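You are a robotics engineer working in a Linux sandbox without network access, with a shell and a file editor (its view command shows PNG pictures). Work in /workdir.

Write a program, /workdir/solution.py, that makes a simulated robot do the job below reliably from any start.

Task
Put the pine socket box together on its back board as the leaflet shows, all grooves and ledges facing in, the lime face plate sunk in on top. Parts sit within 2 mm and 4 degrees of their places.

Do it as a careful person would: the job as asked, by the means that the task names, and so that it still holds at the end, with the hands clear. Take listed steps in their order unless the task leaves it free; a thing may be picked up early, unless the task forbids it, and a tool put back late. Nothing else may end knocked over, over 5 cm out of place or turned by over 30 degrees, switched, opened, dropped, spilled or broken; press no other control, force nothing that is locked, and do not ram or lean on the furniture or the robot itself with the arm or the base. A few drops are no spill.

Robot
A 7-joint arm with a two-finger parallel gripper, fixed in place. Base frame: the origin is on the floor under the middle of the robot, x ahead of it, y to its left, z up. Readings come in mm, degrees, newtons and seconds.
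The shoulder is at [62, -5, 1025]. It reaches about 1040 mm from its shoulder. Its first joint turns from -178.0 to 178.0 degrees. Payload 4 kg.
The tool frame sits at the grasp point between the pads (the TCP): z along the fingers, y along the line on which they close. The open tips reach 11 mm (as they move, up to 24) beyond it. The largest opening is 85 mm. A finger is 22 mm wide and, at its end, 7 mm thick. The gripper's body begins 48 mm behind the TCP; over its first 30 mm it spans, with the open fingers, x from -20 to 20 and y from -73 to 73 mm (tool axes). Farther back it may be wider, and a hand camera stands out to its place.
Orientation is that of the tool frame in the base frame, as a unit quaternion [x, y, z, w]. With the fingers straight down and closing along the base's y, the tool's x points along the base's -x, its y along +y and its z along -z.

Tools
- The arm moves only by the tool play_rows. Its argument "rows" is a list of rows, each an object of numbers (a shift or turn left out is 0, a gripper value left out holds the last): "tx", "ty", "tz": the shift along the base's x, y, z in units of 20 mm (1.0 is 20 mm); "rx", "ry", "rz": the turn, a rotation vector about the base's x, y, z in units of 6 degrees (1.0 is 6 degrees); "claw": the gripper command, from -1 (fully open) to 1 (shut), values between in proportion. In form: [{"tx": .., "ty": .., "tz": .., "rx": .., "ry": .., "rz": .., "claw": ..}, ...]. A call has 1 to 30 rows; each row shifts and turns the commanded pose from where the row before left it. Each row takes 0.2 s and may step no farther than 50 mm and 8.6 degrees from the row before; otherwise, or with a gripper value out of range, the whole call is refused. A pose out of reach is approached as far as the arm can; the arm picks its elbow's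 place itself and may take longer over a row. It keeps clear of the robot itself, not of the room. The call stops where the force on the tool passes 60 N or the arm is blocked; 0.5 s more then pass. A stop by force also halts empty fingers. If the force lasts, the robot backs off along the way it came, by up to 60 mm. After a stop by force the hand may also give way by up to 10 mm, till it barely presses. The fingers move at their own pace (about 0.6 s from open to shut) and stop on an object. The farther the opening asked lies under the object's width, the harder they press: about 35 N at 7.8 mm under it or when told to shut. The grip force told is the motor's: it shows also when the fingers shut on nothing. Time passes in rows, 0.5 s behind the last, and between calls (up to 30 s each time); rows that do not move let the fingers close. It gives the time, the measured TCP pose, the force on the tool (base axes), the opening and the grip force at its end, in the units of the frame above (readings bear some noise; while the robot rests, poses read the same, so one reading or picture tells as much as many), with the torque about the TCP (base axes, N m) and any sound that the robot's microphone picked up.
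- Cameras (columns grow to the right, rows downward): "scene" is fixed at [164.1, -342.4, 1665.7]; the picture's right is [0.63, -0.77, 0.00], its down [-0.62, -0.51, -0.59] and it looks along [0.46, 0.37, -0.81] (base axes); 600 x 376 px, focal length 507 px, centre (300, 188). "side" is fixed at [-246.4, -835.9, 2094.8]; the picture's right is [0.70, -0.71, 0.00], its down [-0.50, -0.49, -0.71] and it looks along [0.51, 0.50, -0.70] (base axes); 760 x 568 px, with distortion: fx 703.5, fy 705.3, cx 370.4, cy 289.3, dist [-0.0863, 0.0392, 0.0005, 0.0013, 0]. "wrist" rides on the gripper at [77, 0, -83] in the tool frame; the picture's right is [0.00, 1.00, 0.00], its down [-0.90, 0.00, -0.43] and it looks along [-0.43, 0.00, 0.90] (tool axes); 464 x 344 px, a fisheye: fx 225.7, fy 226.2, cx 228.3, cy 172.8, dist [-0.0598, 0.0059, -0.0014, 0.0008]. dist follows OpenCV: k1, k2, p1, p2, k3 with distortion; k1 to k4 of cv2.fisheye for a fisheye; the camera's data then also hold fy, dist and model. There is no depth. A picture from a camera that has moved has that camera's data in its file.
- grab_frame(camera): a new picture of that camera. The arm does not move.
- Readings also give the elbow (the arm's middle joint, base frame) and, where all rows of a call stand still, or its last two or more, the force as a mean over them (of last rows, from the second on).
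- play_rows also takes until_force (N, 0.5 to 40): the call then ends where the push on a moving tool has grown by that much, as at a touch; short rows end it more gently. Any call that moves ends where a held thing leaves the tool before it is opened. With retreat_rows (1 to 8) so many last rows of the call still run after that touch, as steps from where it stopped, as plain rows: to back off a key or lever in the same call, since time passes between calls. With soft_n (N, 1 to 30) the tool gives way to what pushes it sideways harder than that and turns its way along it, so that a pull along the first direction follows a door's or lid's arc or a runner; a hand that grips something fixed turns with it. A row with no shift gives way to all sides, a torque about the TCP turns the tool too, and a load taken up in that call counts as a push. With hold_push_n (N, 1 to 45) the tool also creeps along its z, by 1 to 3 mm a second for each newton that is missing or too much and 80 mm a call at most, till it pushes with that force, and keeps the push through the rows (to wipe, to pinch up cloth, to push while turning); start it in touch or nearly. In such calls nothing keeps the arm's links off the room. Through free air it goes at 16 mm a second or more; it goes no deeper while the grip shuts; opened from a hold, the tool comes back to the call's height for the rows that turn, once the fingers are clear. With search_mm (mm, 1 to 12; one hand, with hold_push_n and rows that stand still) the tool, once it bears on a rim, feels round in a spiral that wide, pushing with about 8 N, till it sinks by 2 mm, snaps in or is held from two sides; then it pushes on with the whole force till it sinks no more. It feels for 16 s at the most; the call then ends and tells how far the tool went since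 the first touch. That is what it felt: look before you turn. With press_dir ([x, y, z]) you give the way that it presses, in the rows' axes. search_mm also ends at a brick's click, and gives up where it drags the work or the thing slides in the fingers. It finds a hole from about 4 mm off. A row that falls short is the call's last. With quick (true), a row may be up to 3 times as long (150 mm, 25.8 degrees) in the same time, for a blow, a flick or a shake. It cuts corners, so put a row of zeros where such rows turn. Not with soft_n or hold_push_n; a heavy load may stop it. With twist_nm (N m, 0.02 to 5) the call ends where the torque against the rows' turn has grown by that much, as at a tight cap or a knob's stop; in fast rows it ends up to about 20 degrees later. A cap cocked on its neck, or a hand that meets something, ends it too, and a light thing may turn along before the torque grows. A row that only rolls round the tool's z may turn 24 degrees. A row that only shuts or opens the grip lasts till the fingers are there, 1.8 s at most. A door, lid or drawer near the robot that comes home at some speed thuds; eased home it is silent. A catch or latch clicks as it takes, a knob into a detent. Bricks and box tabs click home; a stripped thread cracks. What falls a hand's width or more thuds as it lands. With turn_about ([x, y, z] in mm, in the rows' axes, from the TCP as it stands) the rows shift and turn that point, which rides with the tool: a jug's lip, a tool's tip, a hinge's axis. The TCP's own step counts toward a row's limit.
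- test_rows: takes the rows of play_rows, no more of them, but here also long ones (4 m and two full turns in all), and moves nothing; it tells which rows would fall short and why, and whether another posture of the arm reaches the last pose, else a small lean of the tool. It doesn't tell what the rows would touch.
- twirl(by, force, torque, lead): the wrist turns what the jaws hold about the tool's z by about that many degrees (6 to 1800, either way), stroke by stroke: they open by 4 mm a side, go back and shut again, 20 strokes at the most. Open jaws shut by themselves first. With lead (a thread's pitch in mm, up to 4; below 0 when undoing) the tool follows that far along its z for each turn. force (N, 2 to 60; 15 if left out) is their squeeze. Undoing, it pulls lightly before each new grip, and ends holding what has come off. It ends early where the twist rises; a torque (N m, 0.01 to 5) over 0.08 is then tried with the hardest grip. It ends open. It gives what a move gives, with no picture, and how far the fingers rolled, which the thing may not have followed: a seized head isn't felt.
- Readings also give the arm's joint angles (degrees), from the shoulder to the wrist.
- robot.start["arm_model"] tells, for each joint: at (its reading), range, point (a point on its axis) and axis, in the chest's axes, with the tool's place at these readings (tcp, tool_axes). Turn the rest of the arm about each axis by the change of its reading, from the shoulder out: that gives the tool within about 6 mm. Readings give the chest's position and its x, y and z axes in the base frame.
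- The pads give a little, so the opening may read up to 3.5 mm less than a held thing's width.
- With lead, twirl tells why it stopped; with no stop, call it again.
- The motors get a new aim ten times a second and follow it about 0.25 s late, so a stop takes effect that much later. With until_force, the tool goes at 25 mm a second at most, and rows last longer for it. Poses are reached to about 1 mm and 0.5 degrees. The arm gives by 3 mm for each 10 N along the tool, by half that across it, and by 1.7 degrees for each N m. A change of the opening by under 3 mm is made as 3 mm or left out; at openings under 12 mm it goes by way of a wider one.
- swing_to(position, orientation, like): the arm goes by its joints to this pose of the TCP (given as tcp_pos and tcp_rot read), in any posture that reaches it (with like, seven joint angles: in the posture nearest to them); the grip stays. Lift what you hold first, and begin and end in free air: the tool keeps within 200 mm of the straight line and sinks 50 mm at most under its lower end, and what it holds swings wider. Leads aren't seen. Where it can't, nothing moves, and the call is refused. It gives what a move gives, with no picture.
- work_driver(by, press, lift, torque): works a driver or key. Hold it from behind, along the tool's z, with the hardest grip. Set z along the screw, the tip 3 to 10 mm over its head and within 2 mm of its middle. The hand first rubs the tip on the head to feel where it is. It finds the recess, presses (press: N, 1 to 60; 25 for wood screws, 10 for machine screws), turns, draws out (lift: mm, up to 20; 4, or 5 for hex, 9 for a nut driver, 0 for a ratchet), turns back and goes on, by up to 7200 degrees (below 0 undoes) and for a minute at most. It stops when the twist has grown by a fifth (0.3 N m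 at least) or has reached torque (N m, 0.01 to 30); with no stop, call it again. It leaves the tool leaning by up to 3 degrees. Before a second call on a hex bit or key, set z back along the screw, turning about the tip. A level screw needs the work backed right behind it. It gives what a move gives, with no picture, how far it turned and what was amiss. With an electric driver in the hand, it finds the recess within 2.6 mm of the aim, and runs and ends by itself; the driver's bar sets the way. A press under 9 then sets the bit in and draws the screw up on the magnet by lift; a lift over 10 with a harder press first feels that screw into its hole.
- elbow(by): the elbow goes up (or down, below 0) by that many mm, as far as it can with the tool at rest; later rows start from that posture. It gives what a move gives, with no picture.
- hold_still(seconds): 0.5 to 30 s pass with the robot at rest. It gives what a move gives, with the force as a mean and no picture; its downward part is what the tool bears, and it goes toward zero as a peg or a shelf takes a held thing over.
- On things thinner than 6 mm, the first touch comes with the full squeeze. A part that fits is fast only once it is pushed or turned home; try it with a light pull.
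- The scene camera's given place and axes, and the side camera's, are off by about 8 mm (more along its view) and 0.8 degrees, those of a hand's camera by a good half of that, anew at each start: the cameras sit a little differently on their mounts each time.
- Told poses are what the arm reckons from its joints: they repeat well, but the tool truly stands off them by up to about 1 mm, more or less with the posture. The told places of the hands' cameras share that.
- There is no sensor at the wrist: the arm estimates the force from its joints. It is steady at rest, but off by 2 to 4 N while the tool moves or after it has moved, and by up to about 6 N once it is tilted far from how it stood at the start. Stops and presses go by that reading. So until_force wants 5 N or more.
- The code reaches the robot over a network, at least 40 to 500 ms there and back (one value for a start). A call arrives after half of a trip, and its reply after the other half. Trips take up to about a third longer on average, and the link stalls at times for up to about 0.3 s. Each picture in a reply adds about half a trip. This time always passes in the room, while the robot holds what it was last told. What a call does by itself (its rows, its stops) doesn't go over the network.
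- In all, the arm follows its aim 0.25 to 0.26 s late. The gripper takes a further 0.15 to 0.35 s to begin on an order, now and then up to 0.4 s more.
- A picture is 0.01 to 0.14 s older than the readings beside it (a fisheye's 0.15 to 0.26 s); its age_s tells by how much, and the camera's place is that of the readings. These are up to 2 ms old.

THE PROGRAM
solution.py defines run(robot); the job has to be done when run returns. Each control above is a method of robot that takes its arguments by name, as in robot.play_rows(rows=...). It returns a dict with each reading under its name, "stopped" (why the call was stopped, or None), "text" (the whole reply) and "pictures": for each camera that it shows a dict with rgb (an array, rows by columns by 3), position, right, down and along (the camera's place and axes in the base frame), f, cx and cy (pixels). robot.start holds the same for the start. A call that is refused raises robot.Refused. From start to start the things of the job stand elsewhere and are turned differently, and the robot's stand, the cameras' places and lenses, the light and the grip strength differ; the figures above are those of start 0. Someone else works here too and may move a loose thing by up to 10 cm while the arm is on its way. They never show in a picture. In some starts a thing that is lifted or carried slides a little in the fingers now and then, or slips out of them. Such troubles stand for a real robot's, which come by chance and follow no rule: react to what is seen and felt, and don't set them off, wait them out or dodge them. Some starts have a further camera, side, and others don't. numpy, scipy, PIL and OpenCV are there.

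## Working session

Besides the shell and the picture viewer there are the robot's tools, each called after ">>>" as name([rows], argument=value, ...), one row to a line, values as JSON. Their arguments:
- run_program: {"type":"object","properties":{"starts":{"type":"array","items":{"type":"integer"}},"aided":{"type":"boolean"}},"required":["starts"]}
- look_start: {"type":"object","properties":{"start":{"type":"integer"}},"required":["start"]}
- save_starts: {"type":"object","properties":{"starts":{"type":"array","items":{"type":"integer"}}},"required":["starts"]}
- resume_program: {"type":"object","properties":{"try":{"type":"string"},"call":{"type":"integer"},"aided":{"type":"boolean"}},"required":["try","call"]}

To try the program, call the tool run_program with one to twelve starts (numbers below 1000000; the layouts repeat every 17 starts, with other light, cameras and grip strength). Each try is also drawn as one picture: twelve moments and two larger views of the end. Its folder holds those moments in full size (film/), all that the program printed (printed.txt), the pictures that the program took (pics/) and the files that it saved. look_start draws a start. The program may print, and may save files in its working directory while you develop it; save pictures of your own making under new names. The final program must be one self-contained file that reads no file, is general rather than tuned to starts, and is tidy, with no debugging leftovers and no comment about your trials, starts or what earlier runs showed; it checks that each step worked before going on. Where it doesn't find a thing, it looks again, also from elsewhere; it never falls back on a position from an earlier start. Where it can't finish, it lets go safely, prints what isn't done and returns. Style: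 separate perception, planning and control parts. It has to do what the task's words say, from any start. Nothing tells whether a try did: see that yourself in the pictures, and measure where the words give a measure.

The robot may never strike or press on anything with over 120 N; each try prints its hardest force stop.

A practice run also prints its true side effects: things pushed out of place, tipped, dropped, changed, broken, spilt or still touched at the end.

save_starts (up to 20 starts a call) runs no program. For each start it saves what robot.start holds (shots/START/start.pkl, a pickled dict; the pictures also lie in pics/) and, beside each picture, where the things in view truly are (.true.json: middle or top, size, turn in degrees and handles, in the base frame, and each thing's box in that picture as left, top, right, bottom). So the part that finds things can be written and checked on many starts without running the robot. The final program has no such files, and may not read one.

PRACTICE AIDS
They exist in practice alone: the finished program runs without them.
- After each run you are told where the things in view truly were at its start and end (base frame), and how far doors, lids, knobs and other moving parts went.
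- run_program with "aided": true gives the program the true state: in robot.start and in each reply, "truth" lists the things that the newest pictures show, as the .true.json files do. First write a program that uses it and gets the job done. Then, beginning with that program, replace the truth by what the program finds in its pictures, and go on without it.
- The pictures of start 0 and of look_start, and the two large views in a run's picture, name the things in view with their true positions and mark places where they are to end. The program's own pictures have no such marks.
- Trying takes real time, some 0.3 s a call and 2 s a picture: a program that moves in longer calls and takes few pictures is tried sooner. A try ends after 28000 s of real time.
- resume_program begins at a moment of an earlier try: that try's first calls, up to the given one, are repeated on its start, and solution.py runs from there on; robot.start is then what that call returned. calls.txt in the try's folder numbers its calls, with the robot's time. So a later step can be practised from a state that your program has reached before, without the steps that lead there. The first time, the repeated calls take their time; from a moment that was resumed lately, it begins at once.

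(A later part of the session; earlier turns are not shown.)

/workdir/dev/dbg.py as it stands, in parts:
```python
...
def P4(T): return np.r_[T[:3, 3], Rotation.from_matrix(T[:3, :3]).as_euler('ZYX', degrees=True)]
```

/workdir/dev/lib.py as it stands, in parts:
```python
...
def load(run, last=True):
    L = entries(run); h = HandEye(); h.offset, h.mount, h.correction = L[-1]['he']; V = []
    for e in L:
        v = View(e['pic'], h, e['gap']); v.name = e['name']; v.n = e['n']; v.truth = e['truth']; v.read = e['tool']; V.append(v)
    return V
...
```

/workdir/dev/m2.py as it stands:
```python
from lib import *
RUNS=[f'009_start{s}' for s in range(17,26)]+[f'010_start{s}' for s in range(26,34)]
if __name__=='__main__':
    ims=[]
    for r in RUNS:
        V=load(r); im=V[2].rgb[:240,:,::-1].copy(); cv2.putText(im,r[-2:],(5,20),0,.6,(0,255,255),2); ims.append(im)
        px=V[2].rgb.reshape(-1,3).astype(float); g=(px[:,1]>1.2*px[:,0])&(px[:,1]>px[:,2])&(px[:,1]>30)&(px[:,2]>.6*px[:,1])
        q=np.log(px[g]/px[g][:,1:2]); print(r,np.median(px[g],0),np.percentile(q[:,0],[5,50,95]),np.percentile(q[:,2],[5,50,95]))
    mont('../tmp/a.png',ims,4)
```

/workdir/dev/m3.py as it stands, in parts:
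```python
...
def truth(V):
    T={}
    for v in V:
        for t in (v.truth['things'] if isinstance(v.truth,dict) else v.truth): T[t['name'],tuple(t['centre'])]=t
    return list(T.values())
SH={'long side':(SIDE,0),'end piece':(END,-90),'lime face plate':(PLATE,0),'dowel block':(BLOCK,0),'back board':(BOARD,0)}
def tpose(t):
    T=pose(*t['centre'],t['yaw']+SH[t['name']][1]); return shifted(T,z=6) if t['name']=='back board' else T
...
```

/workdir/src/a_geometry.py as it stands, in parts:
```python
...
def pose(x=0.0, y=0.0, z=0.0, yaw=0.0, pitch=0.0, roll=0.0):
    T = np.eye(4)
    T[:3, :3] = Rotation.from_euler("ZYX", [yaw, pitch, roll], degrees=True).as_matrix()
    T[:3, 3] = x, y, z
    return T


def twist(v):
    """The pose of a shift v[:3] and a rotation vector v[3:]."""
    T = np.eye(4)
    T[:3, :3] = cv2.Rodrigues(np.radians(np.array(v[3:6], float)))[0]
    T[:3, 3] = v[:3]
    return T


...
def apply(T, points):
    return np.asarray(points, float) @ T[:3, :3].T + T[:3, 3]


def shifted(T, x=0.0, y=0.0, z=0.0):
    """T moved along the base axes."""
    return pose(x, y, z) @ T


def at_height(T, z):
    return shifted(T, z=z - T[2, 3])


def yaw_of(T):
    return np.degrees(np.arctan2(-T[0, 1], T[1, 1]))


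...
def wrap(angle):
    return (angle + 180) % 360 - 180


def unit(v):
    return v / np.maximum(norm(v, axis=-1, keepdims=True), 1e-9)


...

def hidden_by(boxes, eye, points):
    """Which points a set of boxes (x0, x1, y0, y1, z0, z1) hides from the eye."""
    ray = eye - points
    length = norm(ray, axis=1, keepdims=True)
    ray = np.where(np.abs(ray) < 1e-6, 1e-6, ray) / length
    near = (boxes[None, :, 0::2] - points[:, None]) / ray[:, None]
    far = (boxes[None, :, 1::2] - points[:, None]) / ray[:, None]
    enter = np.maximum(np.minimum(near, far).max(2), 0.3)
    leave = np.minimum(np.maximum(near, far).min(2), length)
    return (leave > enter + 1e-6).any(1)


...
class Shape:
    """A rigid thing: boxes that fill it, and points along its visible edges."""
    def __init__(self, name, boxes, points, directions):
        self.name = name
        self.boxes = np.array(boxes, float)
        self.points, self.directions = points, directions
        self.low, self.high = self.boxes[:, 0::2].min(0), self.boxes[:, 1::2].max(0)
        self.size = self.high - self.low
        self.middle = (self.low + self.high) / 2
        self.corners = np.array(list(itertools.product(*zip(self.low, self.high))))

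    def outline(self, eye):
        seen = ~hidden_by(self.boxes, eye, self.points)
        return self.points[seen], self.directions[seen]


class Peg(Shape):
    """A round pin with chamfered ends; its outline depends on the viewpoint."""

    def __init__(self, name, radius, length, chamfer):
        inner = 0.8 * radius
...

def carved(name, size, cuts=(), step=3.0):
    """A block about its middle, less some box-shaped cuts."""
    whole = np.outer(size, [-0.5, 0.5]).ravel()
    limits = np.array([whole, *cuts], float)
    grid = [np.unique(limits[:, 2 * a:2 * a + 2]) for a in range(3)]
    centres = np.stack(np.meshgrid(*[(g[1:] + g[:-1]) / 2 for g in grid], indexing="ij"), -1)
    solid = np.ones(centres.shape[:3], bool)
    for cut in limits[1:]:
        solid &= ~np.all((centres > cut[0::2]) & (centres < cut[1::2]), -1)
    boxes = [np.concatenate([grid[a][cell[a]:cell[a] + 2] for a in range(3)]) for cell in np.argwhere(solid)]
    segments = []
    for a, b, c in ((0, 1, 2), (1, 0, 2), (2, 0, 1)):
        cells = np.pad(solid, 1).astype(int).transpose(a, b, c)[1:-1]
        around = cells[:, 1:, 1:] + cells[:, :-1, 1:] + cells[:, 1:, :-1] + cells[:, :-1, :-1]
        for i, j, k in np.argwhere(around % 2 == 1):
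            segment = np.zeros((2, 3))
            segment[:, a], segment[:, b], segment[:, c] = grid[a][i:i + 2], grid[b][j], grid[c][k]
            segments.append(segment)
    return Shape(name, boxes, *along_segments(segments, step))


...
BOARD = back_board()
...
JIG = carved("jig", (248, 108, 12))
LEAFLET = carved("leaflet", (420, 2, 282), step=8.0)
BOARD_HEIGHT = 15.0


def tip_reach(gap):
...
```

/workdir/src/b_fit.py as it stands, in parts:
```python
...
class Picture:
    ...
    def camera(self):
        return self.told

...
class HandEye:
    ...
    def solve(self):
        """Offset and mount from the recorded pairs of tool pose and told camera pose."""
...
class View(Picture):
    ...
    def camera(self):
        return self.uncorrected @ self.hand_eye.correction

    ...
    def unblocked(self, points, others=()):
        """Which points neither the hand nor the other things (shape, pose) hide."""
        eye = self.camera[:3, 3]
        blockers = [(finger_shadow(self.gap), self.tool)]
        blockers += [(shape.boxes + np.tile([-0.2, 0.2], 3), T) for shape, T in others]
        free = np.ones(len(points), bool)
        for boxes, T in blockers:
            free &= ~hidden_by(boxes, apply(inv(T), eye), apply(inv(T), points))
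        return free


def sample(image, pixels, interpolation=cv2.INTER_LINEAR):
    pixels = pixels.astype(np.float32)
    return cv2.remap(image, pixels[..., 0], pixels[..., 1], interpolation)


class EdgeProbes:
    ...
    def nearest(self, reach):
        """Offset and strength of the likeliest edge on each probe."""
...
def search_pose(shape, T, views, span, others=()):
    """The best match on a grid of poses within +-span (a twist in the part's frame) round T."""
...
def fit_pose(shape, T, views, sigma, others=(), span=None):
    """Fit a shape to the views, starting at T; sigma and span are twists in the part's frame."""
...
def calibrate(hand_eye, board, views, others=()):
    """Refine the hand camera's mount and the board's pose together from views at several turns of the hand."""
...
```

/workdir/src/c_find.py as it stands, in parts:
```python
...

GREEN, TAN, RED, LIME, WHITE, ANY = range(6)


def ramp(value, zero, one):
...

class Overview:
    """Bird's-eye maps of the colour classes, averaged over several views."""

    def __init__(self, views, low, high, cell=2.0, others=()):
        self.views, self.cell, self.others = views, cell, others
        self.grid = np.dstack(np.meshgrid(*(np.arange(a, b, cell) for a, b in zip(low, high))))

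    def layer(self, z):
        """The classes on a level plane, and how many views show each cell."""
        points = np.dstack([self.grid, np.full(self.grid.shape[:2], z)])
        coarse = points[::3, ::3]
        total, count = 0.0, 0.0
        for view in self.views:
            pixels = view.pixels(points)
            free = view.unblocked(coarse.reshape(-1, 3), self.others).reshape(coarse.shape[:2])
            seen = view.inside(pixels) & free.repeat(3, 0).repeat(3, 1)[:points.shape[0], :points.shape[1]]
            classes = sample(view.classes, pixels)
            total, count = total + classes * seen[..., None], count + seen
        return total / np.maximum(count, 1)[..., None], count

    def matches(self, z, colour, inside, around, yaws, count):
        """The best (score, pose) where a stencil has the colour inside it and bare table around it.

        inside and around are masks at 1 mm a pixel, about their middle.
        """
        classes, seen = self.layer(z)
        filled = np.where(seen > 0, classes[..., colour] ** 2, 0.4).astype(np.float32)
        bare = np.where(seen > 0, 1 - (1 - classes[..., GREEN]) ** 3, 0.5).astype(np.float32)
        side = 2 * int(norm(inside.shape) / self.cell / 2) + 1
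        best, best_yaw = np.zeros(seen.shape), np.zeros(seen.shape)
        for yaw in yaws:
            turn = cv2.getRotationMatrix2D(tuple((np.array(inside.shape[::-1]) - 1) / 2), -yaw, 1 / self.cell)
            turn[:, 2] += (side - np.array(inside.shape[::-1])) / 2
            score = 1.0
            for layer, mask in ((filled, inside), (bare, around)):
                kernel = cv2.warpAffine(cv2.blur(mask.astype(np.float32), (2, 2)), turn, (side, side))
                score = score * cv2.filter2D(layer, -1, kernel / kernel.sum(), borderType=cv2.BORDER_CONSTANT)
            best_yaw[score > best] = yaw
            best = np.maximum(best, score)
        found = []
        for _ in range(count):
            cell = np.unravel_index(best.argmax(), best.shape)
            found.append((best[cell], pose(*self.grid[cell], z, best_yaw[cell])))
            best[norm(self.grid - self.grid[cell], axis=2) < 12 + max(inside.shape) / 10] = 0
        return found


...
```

View /workdir/tmp/a.png

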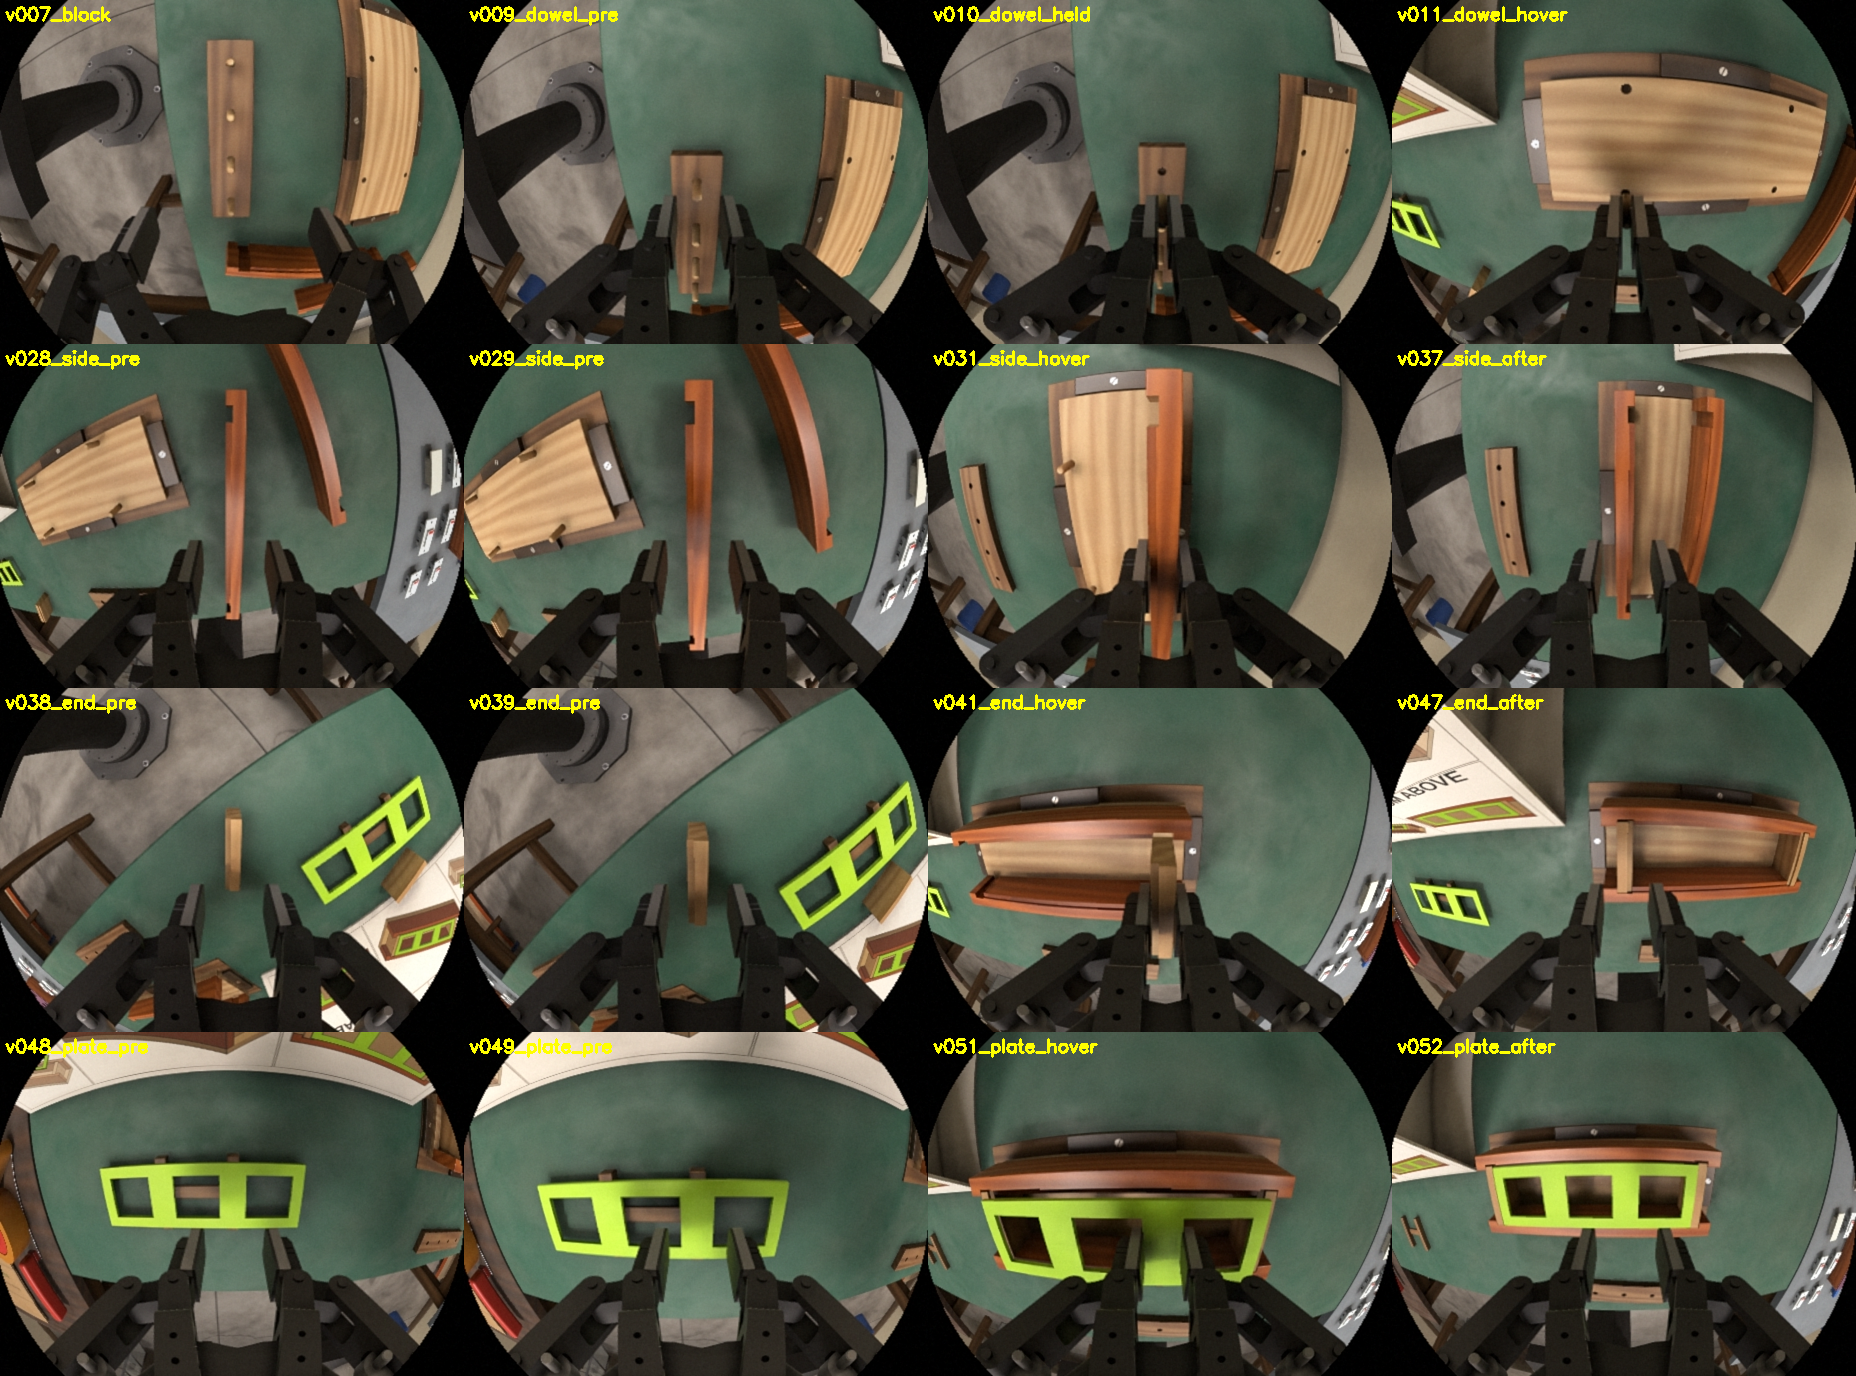

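```bash
cd /workdir && python3 - <<'EOF'
import re
p='src/a_geometry.py'; s=open(p).read()
s=s.replace('''def hidden_by(boxes, eye, points):''','''def turned(boxes, T):
    """Boxes (x0, x1, y0, y1, z0, z1) moved by a pose that turns by right angles only."""
    ends = np.stack([apply(T, boxes[:, 0::2]), apply(T, boxes[:, 1::2])], -1)
    return np.sort(ends, -1).reshape(-1, 6)


def grown(boxes, margin):
    return np.asarray(boxes, float) + np.tile([-margin, margin], 3)


class Solids:
    """Oriented boxes, made from pairs of (boxes, pose)."""

    def __init__(self, pairs):
        self.centres = np.vstack([apply(T, (b[:, 0::2] + b[:, 1::2]) / 2) for b, T in pairs])
        self.halves = np.vstack([(b[:, 1::2] - b[:, 0::2]) / 2 for b, _ in pairs])
        self.axes = np.vstack([np.tile(T[:3, :3].T, (len(b), 1, 1)) for b, T in pairs])

    def gap_to(self, other):
        """The least gap between the two sets, by separating axes; it is negative where they overlap."""
        i, j = np.indices((len(self.centres), len(other.centres))).reshape(2, -1)
        mine, theirs = self.axes[i], other.axes[j]
        crossed = np.cross(mine[:, :, None], theirs[:, None]).reshape(-1, 9, 3)
        crossed = np.where(norm(crossed, axis=2, keepdims=True) > 1e-3, unit(crossed), mine[:, :1])
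        axes = np.concatenate([mine, theirs, crossed], 1)
        apart = abs(axes @ (other.centres[j] - self.centres[i])[..., None])
        for frame, half in ((mine, self.halves[i]), (theirs, other.halves[j])):
            apart = apart - abs(axes @ frame.transpose(0, 2, 1)) @ half[..., None]
        return float(apart.max(1).min())


def hidden_by(boxes, eye, points):''')
s=s.replace('''        self.corners = np.array(list(itertools.product(*zip(self.low, self.high))))
''','''        self.corners = np.array(list(itertools.product(*zip(self.low, self.high))))
        self.hull = np.column_stack([self.low, self.high]).reshape(1, 6)

    @cached_property
    def filling(self):
        """Points spread through the inside."""
        counts = np.clip(self.size // 5, 2, 24).astype(int)
        ticks = [low + (np.arange(n) + 0.5) / n * size for low, size, n in zip(self.low, self.size, counts)]
        points = np.array(list(itertools.product(*ticks)))[:, None]
        return points[np.all((points >= self.boxes[:, 0::2]) & (points <= self.boxes[:, 1::2]), 2).any(1), 0]
''')
s=s.replace('''def carved(name''','''class Group(Shape):
    """Several shapes, as (shape, pose) at right angles to each other, taken as one rigid thing."""

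    def __init__(self, name, members):
        super().__init__(name, np.vstack([turned(shape.boxes, T) for shape, T in members]), None, None)
        self.members = members

    def outline(self, eye):
        pieces = [(shape.outline(apply(inv(T), eye)), T) for shape, T in self.members]
        points = np.vstack([apply(T, p) for (p, _), T in pieces])
        directions = np.vstack([d @ T[:3, :3].T for (_, d), T in pieces])
        seen = ~hidden_by(self.boxes, eye, points)
        return points[seen], directions[seen]


def carved(name''')
s=s.replace('''LEAFLET = carved("leaflet", (420, 2, 282), step=8.0)
''','''PLATE_REST = carved("plate rest", (70, 68, 12), [[-25, 25, -34, -5, -6, 6], [-25, 25, 5, 34, -6, 6],
                                                 [-25, 25, -5, 5, 0, 6]])
LEAFLET = carved("leaflet", (420, 2, 282), step=8.0)
''')
open(p,'w').write(s)
p='src/b_fit.py'; s=open(p).read()
s=s.replace("(shape.boxes + np.tile([-0.2, 0.2], 3), T)","(grown(shape.boxes, 0.2), T)")
open(p,'w').write(s)

p='src/c_find.py'; s=open(p).read()
i=s.index('class Overview:')
s=s[:i]+'''class Overview:
    """Bird's-eye maps of the colour classes, made from several views."""

    def __init__(self, views, low, high, cell=2.0, others=()):
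        self.views, self.cell, self.others = views, cell, others
        self.grid = np.dstack(np.meshgrid(*(np.arange(a, b, cell) for a, b in zip(low, high))))

    def layer(self, z):
        """On a level plane: the mean classes, the most green that any view shows, and the number of views."""
        points = np.dstack([self.grid, np.full(self.grid.shape[:2], z)])
        coarse = points[1::3, 1::3]
        total, green, count = 0.0, 0.0, 0
        for view in self.views:
            pixels = view.pixels(points)
            free = view.unblocked(coarse.reshape(-1, 3), self.others).reshape(coarse.shape[:2])
            free = cv2.resize(free.astype(np.uint8), points.shape[1::-1], interpolation=cv2.INTER_NEAREST)
            seen = view.inside(pixels) & (free > 0)
            classes = sample(view.classes, pixels) * seen[..., None]
            total, green, count = total + classes, np.maximum(green, classes[..., GREEN]), count + seen
        return total / np.maximum(count, 1)[..., None], green, count

    def matches(self, heights, colour, inside, around, yaws):
        """Yields (score, pose), best first, where a stencil has the colour inside it and bare table around it.

        inside and around are masks at 1 mm a pixel, about their middle. The thing fills all the given heights.
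        """
        layers = [self.layer(z) for z in heights]
        filled = np.prod([np.where(n > 0, c[..., colour] ** 2, 0.4) for c, _, n in layers], 0) ** (1 / len(layers))
        bare = np.max([np.where(n > 0, green, 0.5) for _, green, n in layers], 0)
        side = 2 * int(norm(inside.shape) / self.cell / 2) + 1
        best, best_yaw = np.zeros(bare.shape), np.zeros(bare.shape)
        for yaw in yaws:
            turn = cv2.getRotationMatrix2D(tuple((np.array(inside.shape[::-1]) - 1) / 2), -yaw, 1 / self.cell)
            turn[:, 2] += (side - np.array(inside.shape[::-1])) / 2
            score = 1.0
            for layer, mask in ((filled, inside), (0.2 + 0.8 * bare, around)):
                kernel = cv2.warpAffine(cv2.blur(mask.astype(np.float32), (2, 2)), turn, (side, side))
                score = score * cv2.filter2D(layer.astype(np.float32), -1, kernel / kernel.sum(),
                                             borderType=cv2.BORDER_CONSTANT)
            best_yaw[score > best] = yaw
            best = np.maximum(best, score)
        while best.max() > 0.15:
            cell = np.unravel_index(best.argmax(), best.shape)
            T = pose(*self.grid[cell], heights[0], best_yaw[cell])
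            yield best[cell], T
            local = (self.grid - self.grid[cell]) @ T[:2, :2]
            best[np.all(abs(local) < np.array(inside.shape[::-1]) / 2, 2)] = 0


def stencil(boxes, margin):
    """Masks of the boxes' footprint and of a band that runs round it at the margin."""
    half = np.ceil(np.abs(boxes).max(0)[[1, 3]] + margin + 6)
    x, y = np.meshgrid(*(np.arange(-h, h + 1) for h in half))
    inside = np.any([(x >= b[0]) & (x <= b[1]) & (y >= b[2]) & (y <= b[3]) for b in boxes], 0)
    distance = ndimage.distance_transform_edt(~inside)
    return inside, (distance > margin) & (distance <= margin + 5)


def table_height(views):
    """The height at which the views agree best on where the green top is."""
    overview = Overview(views, *WORKSPACE, 8.0)

    def agreement(z):
        classes, _, seen = overview.layer(z)
        green = classes[..., GREEN] * (seen > 1)
        return np.square(green).sum() / (green.sum() + 1)

    rough = max(np.arange(600.0, 881.0, 20.0), key=agreement)
    return max(rough + np.arange(-15.0, 16.0, 5.0), key=agreement)


def find_table(views, z):
    """The green top as (shape, pose), or None; its x runs away from the robot."""
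    overview = Overview(views, *WORKSPACE, 4.0)
    green = ndimage.binary_opening(overview.layer(z)[0][..., GREEN] > 0.3, iterations=3)
    labels, count = ndimage.label(ndimage.binary_dilation(green, iterations=9))
    if not count:
        return None
    cells = overview.grid[green & (labels == 1 + np.bincount(labels.ravel())[1:].argmax())]
    middle, _, yaw = cv2.minAreaRect(cells.astype(np.float32))
    T = pose(*middle, z, (yaw + 45) % 90 - 45)
    x, y = abs((cells - middle) @ T[:2, :2]).max(0)
    return Shape("table", [[-x, x, -y, y, -60, 0]], None, None), T


def find_board(overview, z):
    """The pose of the board in its jig, on a table of about that height, or None."""
    for score, T in itertools.islice(overview.matches([z], ANY, *stencil(JIG.boxes, 5), range(0, 180, 2)), 1):
        T = search_pose(BOARD, shifted(T, z=5), overview.views, (8, 8, 14, 0, 0, 2))
        if score > 0.6:
            return fit_pose(BOARD, T, overview.views, (5, 5, 8, 0.05, 0.05, 3)).pose
    return None


def find_leaflet(overview, z):
    """The poses of the leaflet's face and of its back, from the foot of the white face; none if there is none."""
    x, y = np.meshgrid(np.arange(-230, 231), np.arange(-20, 21))
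    paper = (abs(x) < 208) & (y > 2) & (y < 14)
    table = (abs(x) < 225) & (y < -4) & (y > -14) | (abs(x) > 216) & (abs(y) < 10)
    for score, foot in itertools.islice(overview.matches([z], WHITE, paper, table, range(0, 360, 2)), 1):
        if score > 0.5:
            half = pose(z=LEAFLET.high[2])
            face = foot @ pose(roll=-LEAFLET_LEAN) @ half
            face = fit_pose(LEAFLET, face, overview.views, (5, 5, 2, 1, 0.1, 2), span=(10, 6, 0, 0, 0, 0)).pose
            return [face, face @ half @ pose(roll=2 * LEAFLET_LEAN) @ inv(half)]
    return []


def clearest(views, shape, T, others, count):
    """The views that show most of a thing, and from nearest."""
    points = apply(T, shape.filling)

    def worth(view):
        share = (view.inside(view.pixels(points)) & view.unblocked(points, others)).mean()
        return share / norm(view.camera[:3, 3] - T[:3, 3])

    return sorted(views, key=worth, reverse=True)[:count]


def likeness(kind, fit, views, others):
    """From 0 to 1: how well the outline and the colour in the views bear out a thing of this kind."""
    points, shares = apply(fit.pose, kind.shape.filling), []
    for view in views:
        pixels = view.pixels(points)
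        seen = view.inside(pixels) & view.unblocked(points, others)
        shares.append(sample(view.classes, pixels[None])[0, seen, kind.colour])
    shares = np.concatenate(shares)
    if len(shares) < 0.25 * len(points) or fit.count < 12:
        return 0.0
    return fit.support * min(1.0, shares.mean() / 0.7)


def fit_resting(kind, T, views, others, span=5.0):
    """Fit a thing that rests on something level: it is free to shift sideways and to turn about the vertical."""
    upward = np.round(abs(T[2, :3]))
    turn = np.degrees(span / max(kind.shape.high)) * upward
    return fit_pose(kind.shape, T, views, np.r_[np.where(upward, 0.3, 4), np.where(upward, 5, 0.05)], others,
                    np.r_[span * (1 - upward), turn] if span else None)


def fit_either_way(kind, T, views, others, span=5.0):
    """Fits of a resting thing, the better one first: as at T, and turned end for end if that differs."""
    fits = [fit_resting(kind, T, views, others, span)]
    if kind.handed:
        upward = np.round(abs(T[2, :3]))
        fits.append(fit_resting(kind, fits[0].pose @ twist(np.r_[0, 0, 0, 180 * upward]), views, others, span=2.0))
    return sorted(fits, key=lambda fit: -fit.support)


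def find_things(kind, rest, views, region, others, count):
    """Up to count (likeness, pose) of things of a kind, best first, apart from the other things.

    rest is the pose in which such a thing would rest over the origin.
    """
    boxes = turned(kind.shape.boxes, rest)
    top, bottom = boxes[:, 5].max(), boxes[:, 4].min()
    overview = Overview(views, *region, others=others)
    yaws = np.arange(0, 180, np.clip(200 / boxes[:, :4].max(), 2, 10))
    known = Solids([(shape.hull, T) for shape, T in others if shape is not PLATE_REST])
    found = []
    proposals = overview.matches([top - 1, (top + 3 * bottom) / 4], kind.colour, *stencil(boxes, 2.5), yaws)
    for _, T in itertools.islice(proposals, count + 3):
        T = at_height(T, 0) @ rest
        near = clearest(views, kind.shape, T, others, 4)
        fit = fit_either_way(kind, T, near, others, 7.0)[0]
        if Solids([(kind.shape.hull, fit.pose)]).gap_to(known) > -3:
            found.append((likeness(kind, fit, near, others), fit.pose))
    kept = []
    for score, T in sorted(found, key=lambda f: -f[0]):
        body = Solids([(kind.shape.hull, T)])
        if all(body.gap_to(Solids([(kind.shape.hull, other)])) > -3 for _, other in kept):
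            kept.append((score, T))
    return kept
'''
s=s.replace("GREEN, TAN, RED, LIME, WHITE, ANY = range(6)\n","GREEN, TAN, RED, LIME, WHITE, ANY = range(6)\nWORKSPACE = (150, -900), (1150, 900)\n")
open(p,'w').write(s)
p='src/a_geometry.py'; s=open(p).read()
s=s.replace("BOARD_HEIGHT = 15.0\n","BOARD_HEIGHT = 15.0\nLEAFLET_LEAN = 20.0\n")
open(p,'w').write(s)
EOF
cat > dev/m5.py <<'EOF'
from m3 import *
import time
from types import SimpleNamespace as NS
from multiprocessing import Pool
cv2.setNumThreads(1)
def one(r):
    V=load(r); TT=truth(V); t0=time.time(); b=[tpose(t) for t in TT if t['name']=='back board'][0]; out=[]
    h=V[0].hand_eye; h.pairs=[(v.read,v.told) for v in V[:10]]; h.solve()
    z=table_height(V[:5]); tb,T=find_table(V[:5],z); c=apply(T,tb.corners); lo,hi=c.min(0)[:2]-30,c.max(0)[:2]+30
    o=Overview(V[:5],lo,hi); B=find_board(o,z); out.append(f'{r} z{z} board {P4(inv(b)@B)[:4].round()}')
    h.pairs=[(v.read,v.told) for v in V]; g=calibrate(h,B,V[10:]); g=calibrate(h,g.pose,V[10:]); z=g.pose[2,3]-15
    tb,T=find_table(V[:5]+V[10:],z); c=apply(T,tb.corners); out[-1]+=f' table {(c.min(0)[:2]-b[:2,3]).round()} {(c.max(0)[:2]-b[:2,3]).round()}'
    L=find_leaflet(o,z); lt=[t for t in TT if 'leaflet' in t['name']]
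    if lt: out[-1]+=f" leaf {P4(inv(pose(*lt[0]['centre'],lt[0]['yaw']))@L[0]).round(1)}"
    others=[(LEAFLET,l) for l in L]+[(JIG,g.pose@pose(z=-9)),(BOARD,g.pose)]
    for name,col,dz,n in(('dowel block',TAN,6,1),('lime face plate',LIME,14,1),('long side',RED,20,2),('end piece',TAN,20,2)):
        line='   '+name[:5]; k=NS(shape=SH[name][0],colour=col,handed=n==2)
        F=find_things(k,pose(z=z+dz),V[:5]+V[10:],(lo,hi),others,n)
        for s,T in F[:n+1]:
            t=min((t for t in TT if t['name']==name),key=lambda t:norm((tpose(t)-T)[:2,3])); line+=f' ({s:.2f} d{norm((tpose(t)-T)[:2,3]):.0f}{"F" if n==2 and abs(wrap(yaw_of(T)-yaw_of(tpose(t))))>90 else ""})'
        others+=[(k.shape,T) for s,T in F[:n]]
        out.append(line)
    return out[0]+' %.0fs\n'%(time.time()-t0)+''.join(out[1:])
with Pool(2) as p:
    for o in p.imap(one,RUNS): print(o)
EOF
cd dev && OMP_NUM_THREADS=1 python3 m5.py
```

```text
009_start17 z755.0 board [  -3.   -0.    5. -180.] table [-224. -365.] [214. 587.] leaf [ -1.5 -45.5  -3.5   0.2   0.1 -20.1] 31s
   dowel (0.81 d1)   lime  (0.85 d1)   long  (0.83 d1) (0.70 d0)   end p (0.76 d2) (0.70 d1)
009_start18 z740.0 board [  2.   9.   0. 180.] table [-224. -363.] [212. 585.] leaf [ -2.9 -42.3  -1.4  -0.1  -0.1 -21.8] 31s
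   dowel (0.88 d1)   lime  (0.91 d2)   long  (0.73 d0) (0.66 d23)   end p (0.93 d1)
009_start19 z750.0 board [  5.  -3.  -0. 180.] table [-222. -361.] [214. 583.] leaf [ -1.1 -43.5  -4.8  -0.    0.  -19.7] 30s
   dowel (0.87 d0)   lime  (0.91 d2)   long  (0.90 d1) (0.72 d1)   end p (0.82 d1) (0.81 d1)
009_start20 z755.0 board [  0.  -1.   5. 180.] table [-222. -361.] [214. 591.] leaf [ -2.6 -42.2  -0.5  -0.4  -0.3 -21.2] 30s
   dowel (0.91 d1)   lime  (0.85 d3)   long  (0.84 d1) (0.79 d1)   end p (0.89 d1) (0.86 d1)
009_start21 z740.0 board [  -2.    4.   -6. -180.] table [-233. -361.] [212. 589.] leaf [ -2.  -47.3  -2.1   0.5  -0.1 -21.6] 31s
   dowel (0.87 d3)   lime  (0.86 d5)   long  (0.73 d5) (0.65 d5)   end p (0.83 d4) (0.74 d3)
009_start22 z740.0 board [ -4.   1.  -1. 180.] table [-222. -363.] [214. 585.] leaf [ -2.1 -34.1  -4.   -0.3  -0.2 -24.5] 31s
   dowel (0.89 d1)   lime  (0.88 d3)   long  (0.84 d2) (0.76 d2)   end p (0.88 d1) (0.80 d2)
009_start23 z735.0 board [  1.   2.  -9. 180.] table [-222. -363.] [218. 581.] leaf [  1.3 -37.2  -3.7  -0.1   0.4 -22.4] 30s
   dowel (0.85 d0)   lime  (0.86 d1)   long  (0.87 d2) (0.80 d2)   end p (0.92 d1) (0.78 d1)
009_start24 z755.0 board [  4.  -5.   6. 180.] table [-220. -361.] [216. 587.] leaf [ -2.2 -40.6  -5.7   0.    0.1 -21.4] 30s
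   dowel (0.87 d1)   lime  (0.91 d2)   long  (0.84 d2) (0.78 d2)   end p (0.89 d1) (0.82 d2)
009_start25 z750.0 board [   1.    0.   -0. -180.] table [-222. -363.] [210. 581.] leaf [  1.9 -40.6  -4.5   0.2   0.3 -22.3] 33s
   dowel (0.91 d2)   lime  (0.92 d1)   long  (0.87 d2) (0.84 d1)   end p (0.91 d1) (0.87 d2)
010_start26 z750.0 board [   3.    1.   -0. -180.] table [-222. -361.] [214. 583.] leaf [ -1.  -26.5  -5.8   0.6   0.3 -29.2] 27s
   dowel (0.86 d1)   lime  (0.91 d2)   long  (0.87 d1) (0.82 d1)   end p (0.86 d1) (0.86 d1)
010_start27 z750.0 board [  -6.   -4.    2. -179.] table [-222. -363.] [210. 585.] leaf [  1.4 -42.4  -5.3  -0.3   0.4 -20.4] 29s
   dowel (0.90 d2) (0.29 d213)   lime  (0.84 d1)   long  (0.90 d1) (0.78 d1)   end p (0.82 d0) (0.78 d0)
010_start28 z740.0 board [  -3.    4.   -4. -180.] table [-224. -365.] [212. 583.] leaf [  4.5 -49.5   2.9   0.2   0.  -18.9] 32s
   dowel (0.80 d0) (0.53 d178)   lime  (0.92 d0)   long  (0.75 d0) (0.63 d1)   end p (0.85 d2) (0.68 d0)
010_start29 z745.0 board [  -1.   -2.   -4. -180.] table [-220. -363.] [216. 581.] leaf [  2.4 -41.1  -2.6   0.6   0.5 -22.3] 28s
   dowel (0.88 d0)   lime  (0.92 d1)   long  (0.95 d1) (0.84 d1)   end p (0.94 d0) (0.92 d1)
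010_start30 z750.0 board [  -3.   -4.    3. -180.] table [-222. -365.] [214. 583.] leaf [ -1.3 -37.1  -8.1   0.3  -0.2 -21.9] 24s
   dowel (0.91 d1)   lime  (0.87 d1)   long  (0.80 d1) (0.77 d1)   end p (0.88 d1) (0.88 d0)
010_start31 z745.0 board [  -5.    0.   -5. -180.] table [-222. -365.] [214. 583.] leaf [  0.5 -40.1  -2.4  -0.2  -0.  -21.6] 33s
   dowel (0.88 d0)   lime  (0.88 d2)   long  (0.85 d1) (0.81 d2)   end p (0.76 d2) (0.75 d0)
010_start32 z750.0 board [  -1.   -5.    2. -180.] table [-222. -363.] [210. 581.] leaf [  2.3 -42.2  -3.3  -0.5   0.1 -21.8] 27s
   dowel (0.88 d1)   lime  (0.87 d0)   long  (0.78 d2) (0.78 d2)   end p (0.91 d1) (0.79 d1)
010_start33 z745.0 board [ -2.   4.  -1. 180.] table [-224. -365.] [214. 587.] leaf [ -2.4 -38.5  -6.8   0.    0.  -22.4] 28s
   dowel (0.83 d1)   lime  (0.86 d2)   long  (0.84 d2) (0.77 d2)   end p (0.86 d1) (0.78 d1)
```

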